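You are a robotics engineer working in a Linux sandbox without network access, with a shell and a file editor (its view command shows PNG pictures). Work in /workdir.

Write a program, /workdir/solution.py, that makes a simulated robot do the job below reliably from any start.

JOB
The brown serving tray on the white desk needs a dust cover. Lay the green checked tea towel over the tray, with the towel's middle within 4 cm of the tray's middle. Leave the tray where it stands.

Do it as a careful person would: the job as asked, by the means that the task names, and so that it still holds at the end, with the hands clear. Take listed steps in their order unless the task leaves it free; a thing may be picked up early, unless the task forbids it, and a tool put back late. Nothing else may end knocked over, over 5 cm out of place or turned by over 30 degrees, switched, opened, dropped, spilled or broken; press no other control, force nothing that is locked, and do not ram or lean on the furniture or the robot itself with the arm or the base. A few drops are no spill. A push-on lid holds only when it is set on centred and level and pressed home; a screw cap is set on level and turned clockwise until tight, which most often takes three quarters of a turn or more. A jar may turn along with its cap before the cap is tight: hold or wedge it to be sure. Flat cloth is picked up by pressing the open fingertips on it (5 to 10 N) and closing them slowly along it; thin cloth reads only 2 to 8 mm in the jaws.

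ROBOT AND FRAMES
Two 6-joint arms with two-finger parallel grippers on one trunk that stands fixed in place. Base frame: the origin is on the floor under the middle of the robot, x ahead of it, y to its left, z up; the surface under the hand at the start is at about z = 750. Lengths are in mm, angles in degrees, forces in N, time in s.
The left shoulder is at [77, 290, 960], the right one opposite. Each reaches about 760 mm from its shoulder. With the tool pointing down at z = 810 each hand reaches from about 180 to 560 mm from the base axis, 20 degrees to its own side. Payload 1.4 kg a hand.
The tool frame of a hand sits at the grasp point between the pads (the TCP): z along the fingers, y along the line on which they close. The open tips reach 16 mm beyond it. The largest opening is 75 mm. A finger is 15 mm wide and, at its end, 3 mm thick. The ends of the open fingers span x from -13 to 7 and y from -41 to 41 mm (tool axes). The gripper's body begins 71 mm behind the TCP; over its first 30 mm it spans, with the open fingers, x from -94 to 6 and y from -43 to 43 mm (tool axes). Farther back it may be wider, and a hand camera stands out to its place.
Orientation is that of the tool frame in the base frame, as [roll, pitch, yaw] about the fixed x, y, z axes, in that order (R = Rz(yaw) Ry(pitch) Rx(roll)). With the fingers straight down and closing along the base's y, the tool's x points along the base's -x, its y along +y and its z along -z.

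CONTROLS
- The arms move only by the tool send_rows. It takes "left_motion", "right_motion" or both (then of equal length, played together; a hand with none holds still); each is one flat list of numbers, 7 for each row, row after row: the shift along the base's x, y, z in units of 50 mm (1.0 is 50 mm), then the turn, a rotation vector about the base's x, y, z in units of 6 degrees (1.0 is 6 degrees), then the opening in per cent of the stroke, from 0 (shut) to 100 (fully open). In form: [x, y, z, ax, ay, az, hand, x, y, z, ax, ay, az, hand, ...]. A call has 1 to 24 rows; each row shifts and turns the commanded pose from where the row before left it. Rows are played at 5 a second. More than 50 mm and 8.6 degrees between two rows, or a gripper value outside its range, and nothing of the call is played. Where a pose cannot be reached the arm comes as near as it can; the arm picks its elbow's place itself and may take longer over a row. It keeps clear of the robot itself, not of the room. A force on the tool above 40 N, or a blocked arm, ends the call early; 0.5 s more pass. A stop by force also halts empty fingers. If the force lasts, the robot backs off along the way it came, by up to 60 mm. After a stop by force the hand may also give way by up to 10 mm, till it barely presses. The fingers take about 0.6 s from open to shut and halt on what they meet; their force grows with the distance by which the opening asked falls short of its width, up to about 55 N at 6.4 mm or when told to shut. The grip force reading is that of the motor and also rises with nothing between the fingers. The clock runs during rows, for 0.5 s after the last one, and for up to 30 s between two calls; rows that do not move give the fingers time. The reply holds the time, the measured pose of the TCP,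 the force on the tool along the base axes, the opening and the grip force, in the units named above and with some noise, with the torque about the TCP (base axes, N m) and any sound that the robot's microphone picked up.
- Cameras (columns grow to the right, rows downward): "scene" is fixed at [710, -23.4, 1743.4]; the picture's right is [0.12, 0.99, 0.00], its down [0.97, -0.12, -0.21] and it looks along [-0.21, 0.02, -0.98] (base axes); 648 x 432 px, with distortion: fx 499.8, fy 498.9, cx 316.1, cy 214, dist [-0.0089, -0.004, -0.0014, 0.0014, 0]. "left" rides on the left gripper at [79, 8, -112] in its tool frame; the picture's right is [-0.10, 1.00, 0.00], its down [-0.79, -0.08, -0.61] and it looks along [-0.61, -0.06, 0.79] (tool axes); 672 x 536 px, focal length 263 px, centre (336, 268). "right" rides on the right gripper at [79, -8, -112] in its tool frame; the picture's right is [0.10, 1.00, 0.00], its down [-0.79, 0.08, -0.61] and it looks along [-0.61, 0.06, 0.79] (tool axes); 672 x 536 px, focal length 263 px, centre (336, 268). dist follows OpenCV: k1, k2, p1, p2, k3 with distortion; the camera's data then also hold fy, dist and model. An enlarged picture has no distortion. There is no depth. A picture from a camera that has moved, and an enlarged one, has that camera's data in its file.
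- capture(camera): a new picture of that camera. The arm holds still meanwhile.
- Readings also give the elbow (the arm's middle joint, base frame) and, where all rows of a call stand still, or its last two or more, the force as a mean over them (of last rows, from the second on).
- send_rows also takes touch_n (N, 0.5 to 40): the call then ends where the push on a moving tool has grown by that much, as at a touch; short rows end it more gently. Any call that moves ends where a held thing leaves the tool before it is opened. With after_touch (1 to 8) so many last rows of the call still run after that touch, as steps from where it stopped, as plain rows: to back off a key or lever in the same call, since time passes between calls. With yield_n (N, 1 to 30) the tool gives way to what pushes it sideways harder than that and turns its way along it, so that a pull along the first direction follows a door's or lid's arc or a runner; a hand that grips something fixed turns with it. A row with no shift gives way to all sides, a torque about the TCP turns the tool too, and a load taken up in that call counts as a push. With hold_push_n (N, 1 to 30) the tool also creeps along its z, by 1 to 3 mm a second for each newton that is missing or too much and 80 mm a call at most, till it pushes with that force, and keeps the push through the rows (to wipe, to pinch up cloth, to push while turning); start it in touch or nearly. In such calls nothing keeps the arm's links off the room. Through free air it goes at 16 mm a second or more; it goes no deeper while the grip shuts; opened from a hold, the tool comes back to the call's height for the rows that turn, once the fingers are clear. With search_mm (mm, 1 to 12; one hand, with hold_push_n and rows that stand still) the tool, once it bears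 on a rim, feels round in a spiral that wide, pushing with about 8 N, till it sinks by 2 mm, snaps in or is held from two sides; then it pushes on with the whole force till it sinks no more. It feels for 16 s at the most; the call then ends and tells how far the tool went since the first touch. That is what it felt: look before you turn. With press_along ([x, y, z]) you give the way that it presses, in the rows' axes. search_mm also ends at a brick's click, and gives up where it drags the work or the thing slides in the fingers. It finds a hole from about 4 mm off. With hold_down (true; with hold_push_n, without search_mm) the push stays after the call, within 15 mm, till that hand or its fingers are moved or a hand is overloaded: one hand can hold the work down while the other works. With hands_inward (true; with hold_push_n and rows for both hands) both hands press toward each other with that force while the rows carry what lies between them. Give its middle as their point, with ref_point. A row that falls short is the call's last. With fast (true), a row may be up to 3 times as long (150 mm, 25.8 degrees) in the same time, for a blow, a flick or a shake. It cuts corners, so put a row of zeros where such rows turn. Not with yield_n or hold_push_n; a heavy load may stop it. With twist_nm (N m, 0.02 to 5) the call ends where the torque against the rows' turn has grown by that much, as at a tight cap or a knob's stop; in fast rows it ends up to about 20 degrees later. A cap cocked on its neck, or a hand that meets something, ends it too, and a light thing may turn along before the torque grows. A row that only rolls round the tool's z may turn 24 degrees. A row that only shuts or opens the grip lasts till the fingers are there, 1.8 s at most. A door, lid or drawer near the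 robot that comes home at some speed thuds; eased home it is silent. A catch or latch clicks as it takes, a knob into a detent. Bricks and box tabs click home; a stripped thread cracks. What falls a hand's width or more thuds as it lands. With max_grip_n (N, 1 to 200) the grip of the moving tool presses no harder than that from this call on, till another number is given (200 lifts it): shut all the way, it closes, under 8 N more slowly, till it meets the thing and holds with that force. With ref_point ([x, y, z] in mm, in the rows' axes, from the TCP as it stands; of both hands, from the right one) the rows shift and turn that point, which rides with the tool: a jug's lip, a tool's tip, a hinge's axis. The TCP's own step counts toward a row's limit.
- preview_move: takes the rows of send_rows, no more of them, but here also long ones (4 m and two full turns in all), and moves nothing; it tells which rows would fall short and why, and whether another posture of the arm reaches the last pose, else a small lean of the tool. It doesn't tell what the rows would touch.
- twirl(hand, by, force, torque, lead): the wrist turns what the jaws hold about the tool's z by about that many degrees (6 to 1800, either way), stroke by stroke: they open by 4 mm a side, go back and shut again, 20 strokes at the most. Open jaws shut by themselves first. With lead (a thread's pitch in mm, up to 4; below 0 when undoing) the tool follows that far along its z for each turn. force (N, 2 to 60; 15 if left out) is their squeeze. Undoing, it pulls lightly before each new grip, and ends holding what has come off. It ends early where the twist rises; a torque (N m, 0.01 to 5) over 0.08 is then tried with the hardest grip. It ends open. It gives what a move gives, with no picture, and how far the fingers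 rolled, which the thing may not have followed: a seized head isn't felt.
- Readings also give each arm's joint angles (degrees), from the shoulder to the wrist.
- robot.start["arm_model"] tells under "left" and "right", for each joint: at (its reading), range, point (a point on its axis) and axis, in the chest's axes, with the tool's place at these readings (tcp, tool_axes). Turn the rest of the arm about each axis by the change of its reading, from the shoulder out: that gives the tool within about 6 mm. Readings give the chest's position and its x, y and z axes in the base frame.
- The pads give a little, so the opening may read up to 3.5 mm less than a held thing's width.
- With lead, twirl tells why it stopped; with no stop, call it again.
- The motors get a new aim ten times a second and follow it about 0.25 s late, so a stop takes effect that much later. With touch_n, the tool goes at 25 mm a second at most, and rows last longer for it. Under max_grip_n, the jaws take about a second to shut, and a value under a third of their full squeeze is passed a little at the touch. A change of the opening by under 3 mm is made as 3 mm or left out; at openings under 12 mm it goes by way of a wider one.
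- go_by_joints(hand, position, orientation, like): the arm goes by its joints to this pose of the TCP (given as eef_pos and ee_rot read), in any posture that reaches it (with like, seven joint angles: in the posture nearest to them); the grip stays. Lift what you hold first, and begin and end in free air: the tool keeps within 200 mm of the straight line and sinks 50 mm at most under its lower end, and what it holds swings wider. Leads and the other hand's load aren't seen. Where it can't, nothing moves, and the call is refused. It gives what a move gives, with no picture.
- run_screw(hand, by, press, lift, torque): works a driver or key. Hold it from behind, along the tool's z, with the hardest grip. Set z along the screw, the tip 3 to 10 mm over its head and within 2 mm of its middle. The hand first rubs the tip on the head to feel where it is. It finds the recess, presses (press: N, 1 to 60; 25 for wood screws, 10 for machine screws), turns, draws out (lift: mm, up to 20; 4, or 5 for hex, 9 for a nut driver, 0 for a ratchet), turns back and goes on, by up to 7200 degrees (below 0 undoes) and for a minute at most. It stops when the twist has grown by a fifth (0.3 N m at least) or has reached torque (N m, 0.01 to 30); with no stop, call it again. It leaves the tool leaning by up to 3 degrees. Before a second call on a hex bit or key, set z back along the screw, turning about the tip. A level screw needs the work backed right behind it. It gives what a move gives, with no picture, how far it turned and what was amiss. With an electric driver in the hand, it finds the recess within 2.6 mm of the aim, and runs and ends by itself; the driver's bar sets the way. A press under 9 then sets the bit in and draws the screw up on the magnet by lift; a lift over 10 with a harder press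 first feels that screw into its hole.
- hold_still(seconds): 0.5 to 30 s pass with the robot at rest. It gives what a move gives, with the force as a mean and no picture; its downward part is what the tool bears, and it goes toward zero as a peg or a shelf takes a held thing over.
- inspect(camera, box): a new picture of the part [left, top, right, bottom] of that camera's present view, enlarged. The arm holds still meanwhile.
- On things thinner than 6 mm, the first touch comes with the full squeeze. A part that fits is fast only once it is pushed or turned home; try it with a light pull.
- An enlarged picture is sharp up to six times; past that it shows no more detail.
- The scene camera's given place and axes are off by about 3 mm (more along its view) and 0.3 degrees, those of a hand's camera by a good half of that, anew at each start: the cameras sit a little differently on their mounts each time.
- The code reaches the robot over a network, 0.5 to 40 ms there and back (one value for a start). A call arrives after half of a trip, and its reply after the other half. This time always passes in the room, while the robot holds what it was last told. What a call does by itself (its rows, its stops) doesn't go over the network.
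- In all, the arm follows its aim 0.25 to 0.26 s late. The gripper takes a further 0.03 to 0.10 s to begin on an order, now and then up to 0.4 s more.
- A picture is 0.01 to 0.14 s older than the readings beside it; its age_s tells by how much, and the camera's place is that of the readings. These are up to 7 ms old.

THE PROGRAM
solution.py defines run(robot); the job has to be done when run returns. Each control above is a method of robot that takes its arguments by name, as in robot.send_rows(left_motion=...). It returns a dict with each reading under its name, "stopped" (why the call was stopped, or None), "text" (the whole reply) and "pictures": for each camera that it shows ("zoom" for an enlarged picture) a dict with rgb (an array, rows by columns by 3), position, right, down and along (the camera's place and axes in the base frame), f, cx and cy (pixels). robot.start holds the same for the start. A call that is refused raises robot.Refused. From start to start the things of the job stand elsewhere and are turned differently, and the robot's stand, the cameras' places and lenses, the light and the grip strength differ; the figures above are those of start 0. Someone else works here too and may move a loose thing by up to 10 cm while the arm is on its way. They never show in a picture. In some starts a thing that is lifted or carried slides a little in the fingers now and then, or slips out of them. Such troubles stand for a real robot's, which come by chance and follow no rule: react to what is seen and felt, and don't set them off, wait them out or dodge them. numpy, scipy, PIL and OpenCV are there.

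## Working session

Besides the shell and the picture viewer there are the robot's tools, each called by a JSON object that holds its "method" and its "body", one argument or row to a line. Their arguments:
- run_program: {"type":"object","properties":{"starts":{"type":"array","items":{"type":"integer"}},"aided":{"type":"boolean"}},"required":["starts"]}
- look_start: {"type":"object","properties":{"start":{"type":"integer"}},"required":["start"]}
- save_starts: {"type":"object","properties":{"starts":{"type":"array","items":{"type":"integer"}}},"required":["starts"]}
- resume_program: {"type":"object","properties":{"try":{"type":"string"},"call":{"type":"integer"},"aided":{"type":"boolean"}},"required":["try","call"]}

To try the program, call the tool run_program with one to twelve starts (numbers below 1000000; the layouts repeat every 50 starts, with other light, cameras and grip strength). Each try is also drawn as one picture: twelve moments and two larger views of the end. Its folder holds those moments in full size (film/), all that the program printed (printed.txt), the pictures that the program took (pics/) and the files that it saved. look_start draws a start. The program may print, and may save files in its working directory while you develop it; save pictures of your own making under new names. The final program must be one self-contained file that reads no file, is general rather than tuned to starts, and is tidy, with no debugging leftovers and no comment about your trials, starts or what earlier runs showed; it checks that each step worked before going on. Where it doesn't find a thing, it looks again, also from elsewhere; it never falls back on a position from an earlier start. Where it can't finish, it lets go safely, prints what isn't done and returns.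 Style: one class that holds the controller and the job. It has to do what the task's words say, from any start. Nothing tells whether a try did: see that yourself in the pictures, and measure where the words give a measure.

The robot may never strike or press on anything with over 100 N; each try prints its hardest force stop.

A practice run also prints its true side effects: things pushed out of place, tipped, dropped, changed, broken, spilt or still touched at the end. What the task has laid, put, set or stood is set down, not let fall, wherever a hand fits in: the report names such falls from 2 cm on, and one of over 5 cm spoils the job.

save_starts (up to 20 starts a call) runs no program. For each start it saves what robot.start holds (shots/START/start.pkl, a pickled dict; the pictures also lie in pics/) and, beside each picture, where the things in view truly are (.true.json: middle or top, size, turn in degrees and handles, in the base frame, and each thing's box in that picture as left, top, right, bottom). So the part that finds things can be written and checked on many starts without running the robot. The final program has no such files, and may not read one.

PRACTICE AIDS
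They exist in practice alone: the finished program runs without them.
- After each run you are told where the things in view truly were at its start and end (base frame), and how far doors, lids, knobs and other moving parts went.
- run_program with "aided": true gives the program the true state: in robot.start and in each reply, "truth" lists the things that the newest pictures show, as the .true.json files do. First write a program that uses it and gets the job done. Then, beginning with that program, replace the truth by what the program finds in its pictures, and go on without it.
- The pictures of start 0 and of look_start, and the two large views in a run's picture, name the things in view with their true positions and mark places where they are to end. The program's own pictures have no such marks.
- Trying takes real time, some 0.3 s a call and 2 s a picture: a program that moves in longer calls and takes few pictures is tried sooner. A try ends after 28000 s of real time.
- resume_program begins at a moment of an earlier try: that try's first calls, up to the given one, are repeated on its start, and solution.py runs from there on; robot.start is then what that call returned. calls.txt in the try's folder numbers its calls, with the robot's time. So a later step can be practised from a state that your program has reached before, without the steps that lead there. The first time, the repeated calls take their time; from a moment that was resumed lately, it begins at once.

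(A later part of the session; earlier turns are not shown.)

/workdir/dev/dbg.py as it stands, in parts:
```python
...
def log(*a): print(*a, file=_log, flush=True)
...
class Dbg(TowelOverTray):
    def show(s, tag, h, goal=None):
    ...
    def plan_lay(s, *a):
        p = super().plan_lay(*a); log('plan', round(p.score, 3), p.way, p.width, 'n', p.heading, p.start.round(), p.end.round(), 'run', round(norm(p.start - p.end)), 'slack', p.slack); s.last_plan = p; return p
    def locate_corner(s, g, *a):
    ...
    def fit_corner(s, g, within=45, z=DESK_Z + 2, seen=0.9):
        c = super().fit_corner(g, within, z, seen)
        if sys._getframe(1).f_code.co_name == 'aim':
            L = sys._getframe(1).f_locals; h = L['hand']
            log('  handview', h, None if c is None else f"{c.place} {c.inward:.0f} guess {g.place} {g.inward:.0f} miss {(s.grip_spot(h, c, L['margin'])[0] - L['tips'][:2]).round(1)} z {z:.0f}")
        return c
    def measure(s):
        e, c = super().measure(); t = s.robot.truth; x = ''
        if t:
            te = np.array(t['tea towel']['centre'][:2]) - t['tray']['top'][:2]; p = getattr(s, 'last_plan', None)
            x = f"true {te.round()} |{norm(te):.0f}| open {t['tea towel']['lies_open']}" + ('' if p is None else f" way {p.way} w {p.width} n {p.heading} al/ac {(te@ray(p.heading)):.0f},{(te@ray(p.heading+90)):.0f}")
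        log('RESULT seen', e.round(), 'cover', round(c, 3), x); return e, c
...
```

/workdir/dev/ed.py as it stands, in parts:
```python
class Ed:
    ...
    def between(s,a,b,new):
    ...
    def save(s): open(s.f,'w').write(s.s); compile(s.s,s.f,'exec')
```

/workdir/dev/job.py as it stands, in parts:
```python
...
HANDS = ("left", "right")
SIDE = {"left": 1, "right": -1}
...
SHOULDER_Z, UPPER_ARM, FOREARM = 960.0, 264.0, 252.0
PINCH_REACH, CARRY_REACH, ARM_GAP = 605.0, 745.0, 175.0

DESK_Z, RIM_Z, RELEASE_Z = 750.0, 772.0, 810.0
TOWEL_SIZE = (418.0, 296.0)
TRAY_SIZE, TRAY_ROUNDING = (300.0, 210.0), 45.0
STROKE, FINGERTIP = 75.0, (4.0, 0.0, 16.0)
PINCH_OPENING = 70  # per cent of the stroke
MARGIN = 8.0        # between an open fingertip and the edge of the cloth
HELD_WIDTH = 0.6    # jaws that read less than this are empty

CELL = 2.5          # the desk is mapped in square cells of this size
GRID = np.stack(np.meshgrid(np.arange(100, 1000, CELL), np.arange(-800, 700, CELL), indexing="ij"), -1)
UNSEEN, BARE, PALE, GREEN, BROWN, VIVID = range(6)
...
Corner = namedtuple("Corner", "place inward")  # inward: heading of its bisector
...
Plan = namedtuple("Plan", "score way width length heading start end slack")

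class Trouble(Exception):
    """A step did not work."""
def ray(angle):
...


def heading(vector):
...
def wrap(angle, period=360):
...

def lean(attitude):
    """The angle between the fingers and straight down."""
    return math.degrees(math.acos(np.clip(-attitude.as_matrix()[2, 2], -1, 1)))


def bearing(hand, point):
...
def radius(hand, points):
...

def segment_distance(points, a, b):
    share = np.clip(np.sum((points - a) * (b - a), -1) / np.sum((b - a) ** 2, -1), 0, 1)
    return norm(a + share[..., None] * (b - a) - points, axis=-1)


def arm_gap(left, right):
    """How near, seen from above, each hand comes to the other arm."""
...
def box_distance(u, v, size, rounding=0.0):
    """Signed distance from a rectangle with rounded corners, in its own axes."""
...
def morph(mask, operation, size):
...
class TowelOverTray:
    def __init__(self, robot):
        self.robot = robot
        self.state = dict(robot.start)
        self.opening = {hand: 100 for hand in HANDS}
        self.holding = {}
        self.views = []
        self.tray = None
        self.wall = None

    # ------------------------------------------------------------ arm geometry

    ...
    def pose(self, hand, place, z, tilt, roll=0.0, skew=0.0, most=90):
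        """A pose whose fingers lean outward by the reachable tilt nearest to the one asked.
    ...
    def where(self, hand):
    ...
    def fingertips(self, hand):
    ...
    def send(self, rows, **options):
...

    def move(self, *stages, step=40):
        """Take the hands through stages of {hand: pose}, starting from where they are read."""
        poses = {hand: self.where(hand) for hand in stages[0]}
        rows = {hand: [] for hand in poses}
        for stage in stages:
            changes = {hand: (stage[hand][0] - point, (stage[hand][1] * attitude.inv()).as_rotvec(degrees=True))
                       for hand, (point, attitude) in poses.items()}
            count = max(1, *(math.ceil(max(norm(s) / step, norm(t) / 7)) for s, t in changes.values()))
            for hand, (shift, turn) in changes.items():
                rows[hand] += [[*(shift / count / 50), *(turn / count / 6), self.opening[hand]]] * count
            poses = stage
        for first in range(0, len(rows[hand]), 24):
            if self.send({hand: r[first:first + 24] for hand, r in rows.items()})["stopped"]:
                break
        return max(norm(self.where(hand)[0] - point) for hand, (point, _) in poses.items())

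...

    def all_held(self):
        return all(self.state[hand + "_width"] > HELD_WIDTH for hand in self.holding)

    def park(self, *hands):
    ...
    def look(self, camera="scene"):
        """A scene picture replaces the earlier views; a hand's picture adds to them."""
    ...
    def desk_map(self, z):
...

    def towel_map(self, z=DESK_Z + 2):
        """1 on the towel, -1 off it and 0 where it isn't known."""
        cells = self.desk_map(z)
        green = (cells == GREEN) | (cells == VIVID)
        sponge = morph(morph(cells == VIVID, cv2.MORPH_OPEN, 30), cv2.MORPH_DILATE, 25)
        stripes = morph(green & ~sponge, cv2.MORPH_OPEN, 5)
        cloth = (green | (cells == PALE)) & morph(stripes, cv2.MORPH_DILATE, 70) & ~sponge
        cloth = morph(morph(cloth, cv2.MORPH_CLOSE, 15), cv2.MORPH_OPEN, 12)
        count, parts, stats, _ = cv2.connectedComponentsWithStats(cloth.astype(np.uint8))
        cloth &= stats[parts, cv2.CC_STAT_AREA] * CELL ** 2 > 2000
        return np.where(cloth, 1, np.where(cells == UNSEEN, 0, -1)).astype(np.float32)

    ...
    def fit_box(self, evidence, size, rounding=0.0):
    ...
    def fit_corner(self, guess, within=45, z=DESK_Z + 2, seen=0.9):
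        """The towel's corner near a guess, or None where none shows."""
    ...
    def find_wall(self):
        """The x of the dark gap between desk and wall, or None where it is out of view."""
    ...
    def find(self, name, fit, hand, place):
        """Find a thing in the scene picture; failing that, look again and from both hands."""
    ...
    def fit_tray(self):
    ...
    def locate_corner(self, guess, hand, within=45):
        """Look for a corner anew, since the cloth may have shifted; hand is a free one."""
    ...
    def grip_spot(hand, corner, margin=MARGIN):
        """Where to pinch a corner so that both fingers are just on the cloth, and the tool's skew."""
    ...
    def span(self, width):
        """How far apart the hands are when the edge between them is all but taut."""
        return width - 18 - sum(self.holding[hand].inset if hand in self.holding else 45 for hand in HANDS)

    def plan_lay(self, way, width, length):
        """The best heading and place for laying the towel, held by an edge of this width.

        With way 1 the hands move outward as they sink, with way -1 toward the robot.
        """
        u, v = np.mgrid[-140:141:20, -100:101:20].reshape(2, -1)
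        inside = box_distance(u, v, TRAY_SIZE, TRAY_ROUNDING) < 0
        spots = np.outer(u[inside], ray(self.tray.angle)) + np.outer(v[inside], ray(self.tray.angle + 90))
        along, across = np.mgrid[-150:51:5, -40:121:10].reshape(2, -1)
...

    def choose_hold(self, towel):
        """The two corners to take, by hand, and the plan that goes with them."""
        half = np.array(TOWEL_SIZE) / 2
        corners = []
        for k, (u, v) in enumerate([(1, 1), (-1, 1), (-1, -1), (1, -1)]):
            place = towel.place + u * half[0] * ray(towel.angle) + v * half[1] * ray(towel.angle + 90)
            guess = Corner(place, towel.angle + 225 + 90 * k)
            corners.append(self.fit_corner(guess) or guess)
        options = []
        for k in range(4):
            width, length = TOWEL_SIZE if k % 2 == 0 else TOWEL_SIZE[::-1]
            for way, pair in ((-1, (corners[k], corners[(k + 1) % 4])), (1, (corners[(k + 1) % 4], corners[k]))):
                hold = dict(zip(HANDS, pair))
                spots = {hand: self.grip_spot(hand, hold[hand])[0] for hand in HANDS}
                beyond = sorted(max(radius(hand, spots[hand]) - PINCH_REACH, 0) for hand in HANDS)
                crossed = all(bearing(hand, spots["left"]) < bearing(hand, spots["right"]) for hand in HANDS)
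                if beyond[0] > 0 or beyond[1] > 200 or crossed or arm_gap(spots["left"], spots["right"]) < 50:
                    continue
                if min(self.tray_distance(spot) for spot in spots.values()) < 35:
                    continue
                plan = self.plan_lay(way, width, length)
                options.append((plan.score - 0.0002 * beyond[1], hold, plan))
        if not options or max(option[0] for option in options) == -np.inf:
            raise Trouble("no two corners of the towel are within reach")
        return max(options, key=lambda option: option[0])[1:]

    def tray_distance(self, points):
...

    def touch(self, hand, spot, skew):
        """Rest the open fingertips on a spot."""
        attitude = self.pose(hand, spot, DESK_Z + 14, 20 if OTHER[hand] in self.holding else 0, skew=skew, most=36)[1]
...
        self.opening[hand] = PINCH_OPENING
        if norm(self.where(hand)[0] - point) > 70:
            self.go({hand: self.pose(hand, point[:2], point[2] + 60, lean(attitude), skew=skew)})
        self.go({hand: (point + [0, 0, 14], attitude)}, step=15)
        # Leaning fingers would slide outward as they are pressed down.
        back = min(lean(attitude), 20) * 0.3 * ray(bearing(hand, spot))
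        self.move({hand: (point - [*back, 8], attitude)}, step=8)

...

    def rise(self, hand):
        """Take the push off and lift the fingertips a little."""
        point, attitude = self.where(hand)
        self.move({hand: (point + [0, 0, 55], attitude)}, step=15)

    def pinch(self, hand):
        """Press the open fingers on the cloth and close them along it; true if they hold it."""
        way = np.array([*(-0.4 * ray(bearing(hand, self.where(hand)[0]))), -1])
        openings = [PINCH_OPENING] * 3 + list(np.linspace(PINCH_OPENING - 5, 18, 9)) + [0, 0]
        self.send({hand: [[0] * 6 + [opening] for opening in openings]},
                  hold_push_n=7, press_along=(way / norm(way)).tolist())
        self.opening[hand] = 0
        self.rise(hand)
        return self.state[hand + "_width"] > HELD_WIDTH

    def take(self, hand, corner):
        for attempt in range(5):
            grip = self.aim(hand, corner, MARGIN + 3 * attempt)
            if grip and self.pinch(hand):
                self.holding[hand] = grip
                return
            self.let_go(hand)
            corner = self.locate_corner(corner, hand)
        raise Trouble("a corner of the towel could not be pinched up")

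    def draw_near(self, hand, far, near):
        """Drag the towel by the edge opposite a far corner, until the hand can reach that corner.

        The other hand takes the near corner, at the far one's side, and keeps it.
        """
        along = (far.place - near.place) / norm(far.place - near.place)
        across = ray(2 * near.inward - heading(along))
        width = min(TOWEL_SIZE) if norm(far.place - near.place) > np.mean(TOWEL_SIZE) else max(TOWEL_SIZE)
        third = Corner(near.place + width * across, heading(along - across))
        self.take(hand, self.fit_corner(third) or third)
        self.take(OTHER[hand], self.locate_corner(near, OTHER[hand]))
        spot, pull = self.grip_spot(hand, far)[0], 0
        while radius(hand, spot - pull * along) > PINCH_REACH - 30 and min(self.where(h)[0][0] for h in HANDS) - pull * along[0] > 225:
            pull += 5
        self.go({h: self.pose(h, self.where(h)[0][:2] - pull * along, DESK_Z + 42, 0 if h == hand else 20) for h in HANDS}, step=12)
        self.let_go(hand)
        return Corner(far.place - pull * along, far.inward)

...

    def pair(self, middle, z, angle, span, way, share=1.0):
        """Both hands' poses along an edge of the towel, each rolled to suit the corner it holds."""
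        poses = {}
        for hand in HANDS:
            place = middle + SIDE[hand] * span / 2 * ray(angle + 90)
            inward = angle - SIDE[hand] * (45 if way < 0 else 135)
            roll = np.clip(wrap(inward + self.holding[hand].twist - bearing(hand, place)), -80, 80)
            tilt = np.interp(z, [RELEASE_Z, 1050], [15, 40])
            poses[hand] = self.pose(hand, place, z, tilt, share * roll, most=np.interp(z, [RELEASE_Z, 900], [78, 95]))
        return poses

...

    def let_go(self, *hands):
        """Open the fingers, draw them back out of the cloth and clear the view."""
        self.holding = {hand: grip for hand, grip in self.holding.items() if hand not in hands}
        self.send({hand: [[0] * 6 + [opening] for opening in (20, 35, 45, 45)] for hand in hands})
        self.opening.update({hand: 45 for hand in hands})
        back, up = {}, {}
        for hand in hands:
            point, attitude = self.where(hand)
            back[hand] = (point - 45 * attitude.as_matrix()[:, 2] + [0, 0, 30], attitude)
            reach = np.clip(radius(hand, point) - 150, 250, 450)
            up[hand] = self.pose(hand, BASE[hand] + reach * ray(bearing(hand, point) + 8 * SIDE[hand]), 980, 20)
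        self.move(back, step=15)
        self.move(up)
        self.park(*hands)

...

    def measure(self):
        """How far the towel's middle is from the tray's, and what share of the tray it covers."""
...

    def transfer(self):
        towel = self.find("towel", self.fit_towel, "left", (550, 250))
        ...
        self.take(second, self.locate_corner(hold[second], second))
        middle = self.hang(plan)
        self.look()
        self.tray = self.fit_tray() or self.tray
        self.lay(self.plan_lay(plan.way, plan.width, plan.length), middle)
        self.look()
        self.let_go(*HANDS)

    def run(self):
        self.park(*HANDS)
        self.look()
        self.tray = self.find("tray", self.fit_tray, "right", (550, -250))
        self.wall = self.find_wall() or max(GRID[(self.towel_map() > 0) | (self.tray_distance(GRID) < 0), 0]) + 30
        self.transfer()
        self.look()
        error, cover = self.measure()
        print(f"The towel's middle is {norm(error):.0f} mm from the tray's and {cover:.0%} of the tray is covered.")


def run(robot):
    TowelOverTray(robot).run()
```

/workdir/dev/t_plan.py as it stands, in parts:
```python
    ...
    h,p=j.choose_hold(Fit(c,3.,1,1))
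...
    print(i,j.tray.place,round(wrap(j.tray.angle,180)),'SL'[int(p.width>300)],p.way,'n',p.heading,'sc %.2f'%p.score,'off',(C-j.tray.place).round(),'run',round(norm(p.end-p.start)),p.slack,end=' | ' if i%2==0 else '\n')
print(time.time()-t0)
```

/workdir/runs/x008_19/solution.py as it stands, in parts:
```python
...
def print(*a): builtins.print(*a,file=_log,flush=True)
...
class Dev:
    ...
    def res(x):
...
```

```bash
cd /workdir && cp dev/job.py dev/job_v2.py && python3 - <<'E'
import sys; sys.path.insert(0,'dev'); from ed import Ed
e=Ed()
e.rep('''Grip = namedtuple("Grip", "twist inset")       # the hand's yaw against the corner, and how far in it holds\n''','')
e.rep('"score way width length heading start end slack"','"score way width length heading start end slack tow middle"')
e.rep("self.holding = {}\n","self.holding = {}  # hand: how far in from the corner it holds the edge\n        self.twists = {}   # hand: its yaw against the heading of the towel it carries\n")
e.rep("        self.wall = None\n","        self.wall = None\n        self.clutter = np.zeros((0, 2))\n")
e.rep('HELD_WIDTH = 0.6    # jaws that read less than this are empty','HELD_WIDTH = 0.9    # jaws that read less than this are empty')
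e.between('    def move(self','    def all_held(','''    def waypoints(self, stages, step):
        """The poses of the hands, row by row, on straight ways through the stages."""
        path = [{hand: self.where(hand) for hand in stages[0]}]
        for stage in stages:
            start = path[-1]
            changes = {hand: change(start[hand], stage[hand]) for hand in stage}
            count = max(1, *(math.ceil(max(norm(s) / step, norm(t) / 7)) for s, t in changes.values()))
            path += [{hand: (start[hand][0] + share * s, Rotation.from_rotvec(share * t, degrees=True) * start[hand][1])
                      for hand, (s, t) in changes.items()} for share in np.arange(1, count + 1) / count]
        return path

    def miss(self, poses):
        return max(norm(self.where(hand)[0] - point) for hand, (point, _) in poses.items())

    def move(self, *stages, step=40):
        """Take the hands through stages of {hand: pose}; returns the waypoints that they did not get to."""
        path = self.waypoints(stages, step)
        while len(path) > 1:
            part, held = path[:25], self.all_held()
            rows = {hand: [] for hand in path[0]}
            for before, after in zip(part, part[1:]):
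                for hand in rows:
                    shift, turn = change(before[hand], after[hand])
                    rows[hand].append([*(shift / 50), *(turn / 6), self.opening[hand]])
            reply = self.send(rows)
            if reply["stopped"] or "out of reach" in reply["text"] or held != self.all_held():
                reached = np.argmin([self.miss(poses) for poses in part])
                return path[min(reached + 2, len(path) - 1):]
            path = path[len(part) - 1:]
        return []

    def go(self, *stages, step=40):
        """Move, going on after a row that fell short, and make sure that the hands have arrived."""
        goal = stages[-1]
        for _ in range(4):
            stages = self.move(*stages, step=step)
            if not self.all_held():
                raise Trouble("the towel slipped out of the fingers")
            if self.miss(goal) < (15 if stages else 35):
                return
            stages = stages or [goal]
        if self.miss(goal) > 35:
            raise Trouble("an arm did not get where it was sent")

''')
e.rep('''def lean(attitude):''','''def change(before, after):
    """The shift and the rotation vector that lead from one pose to another."""
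    return after[0] - before[0], (after[1] * before[1].inv()).as_rotvec(degrees=True)


def lean(attitude):''')
# sponge
e.rep('''        sponge = morph(morph(cells == VIVID, cv2.MORPH_OPEN, 30), cv2.MORPH_DILATE, 25)
''','''        sponge = morph(self.sponge_map(z), cv2.MORPH_DILATE, 25)
''')
e.rep('''    def towel_map(self''','''    def sponge_map(self, z):
        return morph(self.desk_map(z) == VIVID, cv2.MORPH_OPEN, 30)

    def towel_map(self''')
e.rep('sum(self.holding[hand].inset if hand in self.holding else 45 for hand in HANDS)','sum(self.holding.get(hand, 45) for hand in HANDS)')
e.between('    def plan_lay(','    def choose_hold(','''    def free_run(self, ends, angle, way, width, length):
        """How long a run leads up to each end, and whether the towel would then touch the clutter."""
        ahead, aside = way * ray(angle), ray(angle + 90)
        runs = np.arange(0, length + 41, 5)
        track = ends[:, None] - runs[:, None] * ahead
        hands = {hand: track + SIDE[hand] * self.span(width) / 2 * aside for hand in HANDS}
        limit = np.where(runs < 100, carry_reach(RELEASE_Z), carry_reach(hang_height(length)))
        free = arm_gap(hands["left"], hands["right"]) > ARM_GAP
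        for hand, points in hands.items():
            reach = radius(hand, points)
            free &= (reach > 170) & (reach < limit) & (points[..., 0] > 200) & (points[..., 0] < self.wall - 45)
        run = 5.0 * (np.cumprod(free, axis=1).sum(1) - 1)
        # Cloth that is dragged takes light things along, so the run is cut short where it would meet one.
        offset = ends[:, None] - self.clutter
        in_lane = (abs(offset @ aside) < width / 2 + 10) & (offset @ ahead > -45)
        room = np.where(in_lane, offset @ ahead - 20, np.inf).min(1, initial=np.inf)
        return np.minimum(run, np.maximum(room, length - 55)), room < length - 55

    def tow_needed(self, middles, ends, angle, width, length, target):
        """How far the right hand alone should draw its corner on, where the left cannot follow."""
        diagonal = ray(angle - heading((length, width)))
        hand = ends - self.span(width) / 2 * ray(angle + 90)
        tows = np.arange(0, 121, 10)
        places = hand[:, None] + tows[:, None] * diagonal
        free = (radius("right", places) < carry_reach(RELEASE_Z)) & (places[..., 0] < self.wall - 45)
        tow = np.minimum((target - middles) @ diagonal, 10 * (np.cumprod(free, axis=1).sum(1) - 1))
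        return np.where(tow > 20, tow, 0), diagonal

    def plan_lay(self, way, width, length, drift=(0.0, 0.0)):
        """The best heading and place for laying the towel, held by an edge of this width.

        With way 1 the hands move outward as they sink, with way -1 toward the robot.
        drift is how far the towel is known to land from where it is aimed.
        """
        u, v = np.mgrid[-140:141:20, -100:101:20].reshape(2, -1)
        inside = box_distance(u, v, TRAY_SIZE, TRAY_ROUNDING) < 0
        spots = np.outer(u[inside], ray(self.tray.angle)) + np.outer(v[inside], ray(self.tray.angle + 90))
        shifts = np.mgrid[-150:51:5, -40:121:10].reshape(2, -1).T
        best = None
        for angle in range(-50, 56, 5):
            axes = np.array([ray(angle), ray(angle + 90)])
            middles = self.tray.place + shifts @ axes
            ends = middles - drift + way * (length / 2 - 48) * axes[0]
            run, touches = self.free_run(ends, angle, way, width, length)
            tow, diagonal = self.tow_needed(middles, ends, angle, width, length, self.tray.place)
            tow *= way > 0
            along, across = (shifts + np.outer(tow, axes @ diagonal)).T
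            short = np.maximum(length - 50 - run, 0)
            slack = np.clip(-along - 20, 0, 70) * (way > 0) * (tow == 0)
            near = along - length / 2 + 12 + slack + short * (way > 0)
            far = along + length / 2 - 12 - short * (way < 0)
            depth, breadth = axes @ spots.T
            margins = depth - near[:, None], far[:, None] - depth, width / 2 - 15 - abs(breadth - across[:, None])
            cover = np.prod([0.5 + 0.5 * np.tanh(m / 14) for m in margins], axis=0).mean(1)
            error = np.hypot(along + slack, across)
            score = (cover - 0.002 * error - 0.004 * np.maximum(error - 20, 0) - 0.001 * (short + slack)
                     - 0.0002 * (length - run) - 0.0004 * abs(angle - 10) - 0.03 * (touches + (tow > 0) + tow / 50))
            score[run < 100] = -np.inf
            k = score.argmax()
            if best is None or score[k] > best.score:
                best = Plan(score[k], way, width, length, angle, ends[k] - way * run[k] * axes[0], ends[k],
                            slack[k], tow[k], middles[k] + slack[k] * axes[0])
        return best

''')
e.rep('''def segment_distance(''','''def carry_reach(z):
    """How far from its first joint a level hand reaches at a height."""
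    return np.interp(z, [810, 960, 1070, 1180], [745, 760, 742, 695])


def hang_height(length):
    """The height of the hands at which the towel hangs clear of all on the desk."""
    return DESK_Z + length + 8


def segment_distance(''')
e.rep('PINCH_REACH, CARRY_REACH, ARM_GAP = 605.0, 745.0, 175.0','PINCH_REACH, ARM_GAP = 605.0, 175.0')
e.between('    def touch(','    def rise(','''    def touch(self, hand, spot, skew, cant):
        """Rest the open fingertips on a spot; cant lowers the left one of them."""
        attitude = self.pose(hand, spot, DESK_Z + 14, 20, skew=skew, most=36)[1]
        hover = self.pose(hand, spot, DESK_Z + 75, lean(attitude), skew=skew)
        attitude = Rotation.from_rotvec([*(-cant * ray(bearing(hand, spot) + skew)), 0], degrees=True) * attitude
        point = np.array([*spot, DESK_Z]) - attitude.apply(FINGERTIP)
        self.opening[hand] = PINCH_OPENING
        if norm(self.where(hand)[0] - point) > 70:
            self.go({hand: hover})
        self.go({hand: (point + [0, 0, 14], attitude)}, step=15)
        # Leaning fingers would slide outward as they are pressed down.
        back = min(lean(attitude), 20) * 0.3 * ray(bearing(hand, spot))
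        self.move({hand: (point - [*back, 8], attitude)}, step=8)

    def aim(self, hand, corner, margin, cant):
        """Set the fingertips on a corner, guided by the hand's camera; returns the corner as seen from there."""
        spot, skew = self.grip_spot(hand, corner, margin)
        for tolerance in (6, 8, 12):
            self.touch(hand, spot, skew, cant)
            corner = self.corner_at_fingers(hand, corner)
            if corner is None:
                break
            miss = self.grip_spot(hand, corner, margin)[0] - self.fingertips(hand)[:2]
            if norm(miss) < tolerance:
                return corner
            spot = spot + miss
            self.rise(hand)
            if radius(hand, spot) > PINCH_REACH + 20:
                break
        return None

    def corner_at_fingers(self, hand, guess):
        self.views = []
        self.look(hand)
        return self.fit_corner(guess, 45, self.fingertips(hand)[2] + 1, 0.5)

''')
e.between('    def pinch(','    def draw_near(','''    def pinch(self, hand):
        """Press the open fingers on the cloth and close them along it; true if they hold it."""
        way = np.array([*(-0.4 * ray(bearing(hand, self.where(hand)[0]))), -1])
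        openings = [PINCH_OPENING] * 3 + list(np.linspace(PINCH_OPENING - 5, 20, 9))
        self.send({hand: [[0] * 6 + [opening] for opening in openings]},
                  hold_push_n=7, press_along=(way / norm(way)).tolist())
        self.opening[hand] = 0
        self.send({hand: [0] * 7})
        if self.state[hand + "_finger_force"] < 25:
            self.send({hand: [0] * 6 + [20]})
            self.send({hand: [0] * 7})
        return self.state[hand + "_width"] > HELD_WIDTH

    def take(self, hand, corner):
        """Pinch a corner up, with more margin and a more level hand at each new attempt."""
        cant = 0.0
        for attempt in range(5):
            seen = self.aim(hand, corner, MARGIN + 3 * attempt, cant)
            if seen:
                offset = seen.place - self.fingertips(hand)[:2]
                if self.pinch(hand):
                    self.rise(hand)
                    if self.state[hand + "_width"] > HELD_WIDTH:
                        self.holding[hand] = (STROKE * PINCH_OPENING / 200 - offset @ ray(seen.inward)) / math.sqrt(2)
                        return
                elif after := self.corner_at_fingers(hand, seen):
                    # One finger alone drags the cloth toward the other, which is too high.
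                    dragged = (after.place - self.fingertips(hand)[:2] - offset) @ ray(bearing(hand, seen.place) + 90)
                    cant += np.clip(dragged / 4, -4, 4)
                self.rise(hand)
            self.let_go(hand)
            corner = self.locate_corner(corner, hand)
        raise Trouble("a corner of the towel could not be pinched up")

''')
e.between('    def pair(','    def let_go(','''    def carrying(self, hand, place, z, angle):
        """The pose of a hand that carries the towel at a heading; its roll follows the cloth as far as it may."""
        roll = np.clip(angle + self.twists[hand] - bearing(hand, place), -80, 80)
        return self.pose(hand, place, z, np.interp(z, [RELEASE_Z, 1050], [15, 40]), roll,
                         most=np.interp(z, [RELEASE_Z, 900], [78, 95]))

    def pair(self, middle, z, angle, span):
        """Both hands' poses along an edge of the towel."""
        return {hand: self.carrying(hand, middle + SIDE[hand] * span / 2 * ray(angle + 90), z, angle) for hand in HANDS}

    def edge(self):
        """The middle, heading and length of the line between the hands."""
        left, right = (self.where(hand)[0][:2] for hand in HANDS)
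        return (left + right) / 2, wrap(heading(left - right) - 90), norm(left - right)

    def hang(self, plan):
        """Raise the held edge till the towel hangs free and flat in front of the robot."""
        middle, angle, span = self.edge()
        for hand in HANDS:
            point, attitude = self.where(hand)
            yaw = heading(attitude.as_matrix()[:, 1]) - 90
            self.twists[hand] = bearing(hand, point) + wrap(yaw - bearing(hand, point)) - angle
        low = max(self.where(hand)[0][2] for hand in HANDS)
        goal = np.array([440, np.clip(middle[1], -100, 100) / 2])
        self.go(*(self.pair(middle + share * (goal - middle), np.interp(share, [0, 0.75], [low, hang_height(plan.length)]),
                            (1 - share) * angle, span + share * (self.span(plan.width) - span))
                  for share in np.linspace(0, 1, 9)[1:]), step=25)

    def carry(self, plan):
        """Carry the hanging towel to the head of the run and let it come to rest."""
        middle, angle, _ = self.edge()
        stages = [self.pair(middle + share * (plan.start - middle), hang_height(plan.length),
                            angle + share * (plan.heading - angle), self.span(plan.width))
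                  for share in np.linspace(0, 1, 6)[1:]]
        self.go(*stages, step=25)
        self.go(stages[-1])
        self.state.update(self.robot.hold_still(seconds=1.5))

    def arc(self, plan):
        """The stages that set the hem down and then swing the held edge over it, so that the cloth trails."""
        top, first, low = hang_height(plan.length), DESK_Z + plan.length - 50, RELEASE_Z + 1.5 * plan.slack
        track = [(plan.start, top)]
        for c, s in map(ray, np.linspace(0, 90, 16)):
            track.append((plan.start + s * (plan.end - plan.start), low + c * (first - low)))
        return [self.pair(place, z, plan.heading, self.span(plan.width)) for place, z in track]

    def lay(self, plan):
        self.go(*self.arc(plan), step=18)
        self.go(self.pair(plan.end, RELEASE_Z, plan.heading, self.span(plan.width)), step=10)

    def tow(self, plan, middle):
        """Draw the laid towel on along its diagonal, with the right hand alone."""
        tow, diagonal = self.tow_needed(middle[None], plan.end[None], plan.heading, plan.width, plan.length, self.tray.place)
        place = self.where("right")[0][:2]
        self.let_go("left")
        for share, z in ((0.2, RELEASE_Z + 25), (1, RELEASE_Z + 25), (1, RELEASE_Z)):
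            self.go({"right": self.carrying("right", place + share * tow[0] * diagonal, z, plan.heading)}, step=10)

''')
e.between('    def measure(','    def transfer(','''    def measure(self, plan):
        """The towel's middle, the share of the tray that it covers and the share of it that lies open."""
        evidence = self.towel_map(RIM_Z - 8)
        box = self.fit_box(evidence, np.array(TOWEL_SIZE) - 25)
        offset = GRID - box.place
        inside = box_distance(offset @ ray(box.angle), offset @ ray(box.angle + 90), np.array(TOWEL_SIZE) - 25) < 0
        cloth = (evidence > 0) | (inside & (evidence == 0))
        # The edge that was held stays a little gathered, so more cloth lies there than shows.
        middle = GRID[cloth].mean(0) + 9 * plan.way * ray(plan.heading)
        return middle, cloth[self.tray_distance(GRID) < 0].mean(), cloth.sum() * CELL ** 2 / np.prod(TOWEL_SIZE)

''')
e.between('        middle = self.hang(plan)','\n\ndef run(robot)','''        self.hang(plan)
        self.look()
        self.tray = self.fit_tray() or self.tray
        plan = self.plan_lay(plan.way, plan.width, plan.length)
        self.carry(plan)
        self.lay(plan)
        self.look()
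        middle, cover, spread = self.measure(plan)
        if plan.tow:
            self.tow(plan, middle)
        self.let_go(*self.holding)
        return plan

    def run(self):
        self.park(*HANDS)
        self.look()
        self.tray = self.find("tray", self.fit_tray, "right", (550, -250))
        self.wall = self.find_wall() or max(GRID[(self.towel_map() > 0) | (self.tray_distance(GRID) < 0), 0]) + 30
        self.look("right")
        self.clutter = GRID[::4, ::4][self.sponge_map(RIM_Z)[::4, ::4]]
        self.views.pop()
        plan = self.transfer()
        self.look()
        middle, cover, spread = self.measure(plan)
        print(f"The towel's middle is {norm(middle - self.tray.place):.0f} mm from the tray's and {cover:.0%} of the tray is covered.")
''')
e.save()
d=Ed('/workdir/dev/dbg.py')
d.rep("co_name == 'aim'","co_name == 'corner_at_fingers'")
d.rep("""miss {(s.grip_spot(h, c, L['margin'])[0] - L['tips'][:2]).round(1)}""","""miss {(s.grip_spot(h, c)[0] - s.fingertips(h)[:2]).round(1)}""")
d.rep("'slack', p.slack)","'slack', p.slack, 'tow', round(p.tow), 'off', (p.middle - s.tray.place).round(), 'clutter', len(s.clutter) and (s.clutter.min(0), s.clutter.max(0)))")
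d.between("    def measure(s):","def run(robot)",'''    def pinch(s, h):
        r = super().pinch(h); s.show('SHUT', h); return r
    def measure(s, p):
        m, c, o = super().measure(p); t = s.robot.truth; x = ''; e = m - s.tray.place
        if t:
            te = np.array(t['tea towel']['centre'][:2]) - t['tray']['top'][:2]; d = te - (p.middle - s.tray.place)
            x = f"true {te.round()} |{norm(te):.0f}| open {t['tea towel']['lies_open']} al/ac {(d@ray(p.heading))*p.way:.0f},{(d@ray(p.heading+90)):.0f}"
        log('HELD' if s.holding else 'RESULT', 'seen', e.round(), f"cov {c:.2f} spr {o:.2f}", x, f"{'SL'[int(p.width > 300)]}{p.way} n{p.heading} run{norm(p.end-p.start):.0f} sl{p.slack:.0f} tow{p.tow:.0f}"); return m, c, o
''')
d.save()
E
cat > dev/res.sh <<'E'
# usage: res.sh RUN [notes] -> one block per start
for d in $(ls -d /workdir/runs/$1_start* | sort -t t -k3 -V); do echo "${d##*start}: $(grep -c PRESS $d/log.txt)p $(grep -c handview $d/log.txt)v $(grep -c ^HELD $d/log.txt)L $(grep -E '^(RESULT|TROUBLE)' $d/log.txt | tr '\n' ';' | sed 's/RESULT //g')"; [ -n "$H" ] && grep ^HELD $d/log.txt | cut -c1-120; grep -E "NOTE" $d/log.txt | sed 's/ hand out of reach, approached as far as the arm can//' | cut -c1-130 | head -${2:-3}; done
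E
python3 - <<'E'
import re
s=open('/workdir/dev/t_plan.py').read()
s=s.replace("p.slack,end","p.slack,round(p.tow),end").replace("C=p.end-p.way*(p.length/2-48)*ray(p.heading)","C=p.middle")
open('/workdir/dev/t_plan.py','w').write(s)
E
python3 dev/t_plan.py;  cat dev/job.py dev/dbg.py > solution.py
```

```text
0 [ 655. -194.] 33 L 1 n 10 sc 0.93 off [0. 0.] run 335 0.0 0 | 1 [ 434. -147.] -41 L 1 n 40 sc 0.98 off [0. 0.] run 275 0.0 0
2 [ 542. -125.] -49 L 1 n 35 sc 1.00 off [0. 0.] run 335 0.0 0 | 3 [ 653. -265.] 21 L 1 n 20 sc 0.92 off [0. 0.] run 335 0.0 0
4 [ 404. -186.] 74 L 1 n 0 sc 0.98 off [0. 0.] run 275 0.0 0 | 5 [ 407. -136.] 42 S -1 n 20 sc 0.98 off [0. 0.] run 455 0.0 0
6 [ 663. -342.] -48 L 1 n 15 sc 0.88 off [-52.  38.] run 335 0.0 50 | 7 [ 766. -185.] -81 L 1 n -5 sc 0.57 off [-111.  110.] run 335 0.0 120
8 [ 538. -172.] 67 L 1 n -15 sc 1.00 off [0. 0.] run 335 0.0 0 | 9 [ 502. -156.] 56 L 1 n -25 sc 0.99 off [0. 0.] run 335 0.0 0
10 [ 497. -380.] 13 L 1 n 5 sc 0.92 off [0. 0.] run 335 0.0 0 | 11 [ 415. -185.] -16 S -1 n 0 sc 0.98 off [0. 0.] run 380 0.0 0
12 [ 673. -188.] 45 L 1 n 15 sc 0.92 off [-5. -1.] run 335 0.0 0 | 13 [ 439. -135.] 21 S -1 n 15 sc 1.00 off [0. 0.] run 445 0.0 0
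14 [ 630. -271.] -81 L 1 n 15 sc 1.00 off [0. 0.] run 335 0.0 0 | 15 [396. -68.] 88 L 1 n 5 sc 0.99 off [0. 0.] run 280 0.0 0
16 [ 375. -230.] -11 S -1 n 5 sc 0.97 off [5. 0.] run 410 0.0 0 | 17 [ 473. -154.] -26 S -1 n 10 sc 0.94 off [0. 0.] run 385 0.0 0
18 [ 531. -376.] 39 L 1 n 10 sc 0.93 off [0. 0.] run 335 0.0 0 | 19 [ 693. -185.] -17 L 1 n 5 sc 0.85 off [-38.  37.] run 335 0.0 50
20 [ 445. -400.] -5 L 1 n 0 sc 0.91 off [0. 0.] run 310 0.0 0 | 21 [ 556. -239.] -58 L 1 n 25 sc 1.00 off [0. 0.] run 335 0.0 0
22 [ 522. -255.] -78 L 1 n 10 sc 1.01 off [0. 0.] run 335 0.0 0 | 23 [ 714. -136.] 61 L 1 n -5 sc 0.88 off [-53.  85.] run 335 0.0 100
24 [ 617. -470.] 88 L 1 n 10 sc 0.89 off [-91.  85.] run 325 0.0 120 | 25 [477. -95.] 16 S -1 n 10 sc 1.00 off [0. 0.] run 410 0.0 0
26 [ 457. -195.] -64 L 1 n 15 sc 1.00 off [0. 0.] run 320 0.0 0 | 27 [ 550. -217.] -34 L 1 n 35 sc 0.97 off [0. 0.] run 295 0.0 0
28 [ 404. -258.] -68 L 1 n 10 sc 0.99 off [0. 0.] run 275 0.0 0 | 29 [ 536. -218.] -76 L 1 n 10 sc 1.01 off [0. 0.] run 335 0.0 0
30 [ 491. -260.] 88 L 1 n 5 sc 1.00 off [0. 0.] run 335 0.0 0 | 31 [ 536. -150.] -40 L 1 n 35 sc 0.99 off [0. 0.] run 335 0.0 0
32 [ 527. -449.] 11 L 1 n 5 sc 0.85 off [-39.  47.] run 315 0.0 61 | 33 [ 503. -244.] 85 L 1 n 5 sc 1.00 off [0. 0.] run 335 0.0 0
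34 [ 482. -251.] -20 L 1 n 20 sc 0.93 off [0. 0.] run 335 0.0 0 | 35 [ 435. -228.] 47 L 1 n -45 sc 0.97 off [0. 0.] run 255 0.0 0
36 [ 561. -315.] -5 L 1 n 10 sc 0.93 off [0. 0.] run 335 0.0 0 | 37 [ 689. -138.] -71 L 1 n 10 sc 0.98 off [-10.  -2.] run 335 0.0 0
38 [ 434. -116.] -82 L 1 n 10 sc 1.00 off [0. 0.] run 310 0.0 0 | 39 [ 498. -202.] -3 S -1 n 15 sc 0.94 off [0. 0.] run 345 0.0 0
40 [ 596. -178.] -32 L 1 n 25 sc 0.96 off [0. 0.] run 335 0.0 0 | 41 [ 608. -194.] 39 L 1 n 0 sc 0.93 off [0. 0.] run 335 0.0 0
42 [ 477. -237.] 20 S -1 n 10 sc 0.91 off [-12.   8.] run 340 0.0 0 | 43 [644. -94.] 66 L 1 n -5 sc 0.99 off [0. 0.] run 335 0.0 0
44 [ 395. -211.] -47 L 1 n 20 sc 0.97 off [0. 0.] run 250 0.0 0 | 45 [ 591. -275.] -22 L 1 n 25 sc 0.94 off [0. 0.] run 335 0.0 0
46 [ 570. -227.] -7 L 1 n 30 sc 0.93 off [0. 0.] run 335 0.0 0 | 47 [ 503. -224.] 75 L 1 n -5 sc 1.00 off [0. 0.] run 335 0.0 0
48 [ 707. -243.] -72 L 1 n 0 sc 0.87 off [-70.  80.] run 335 0.0 100 | 49 [ 374. -196.] 40 S -1 n 10 sc 0.95 off [5. 1.] run 455 0.0 0
0.9291679859161377
```

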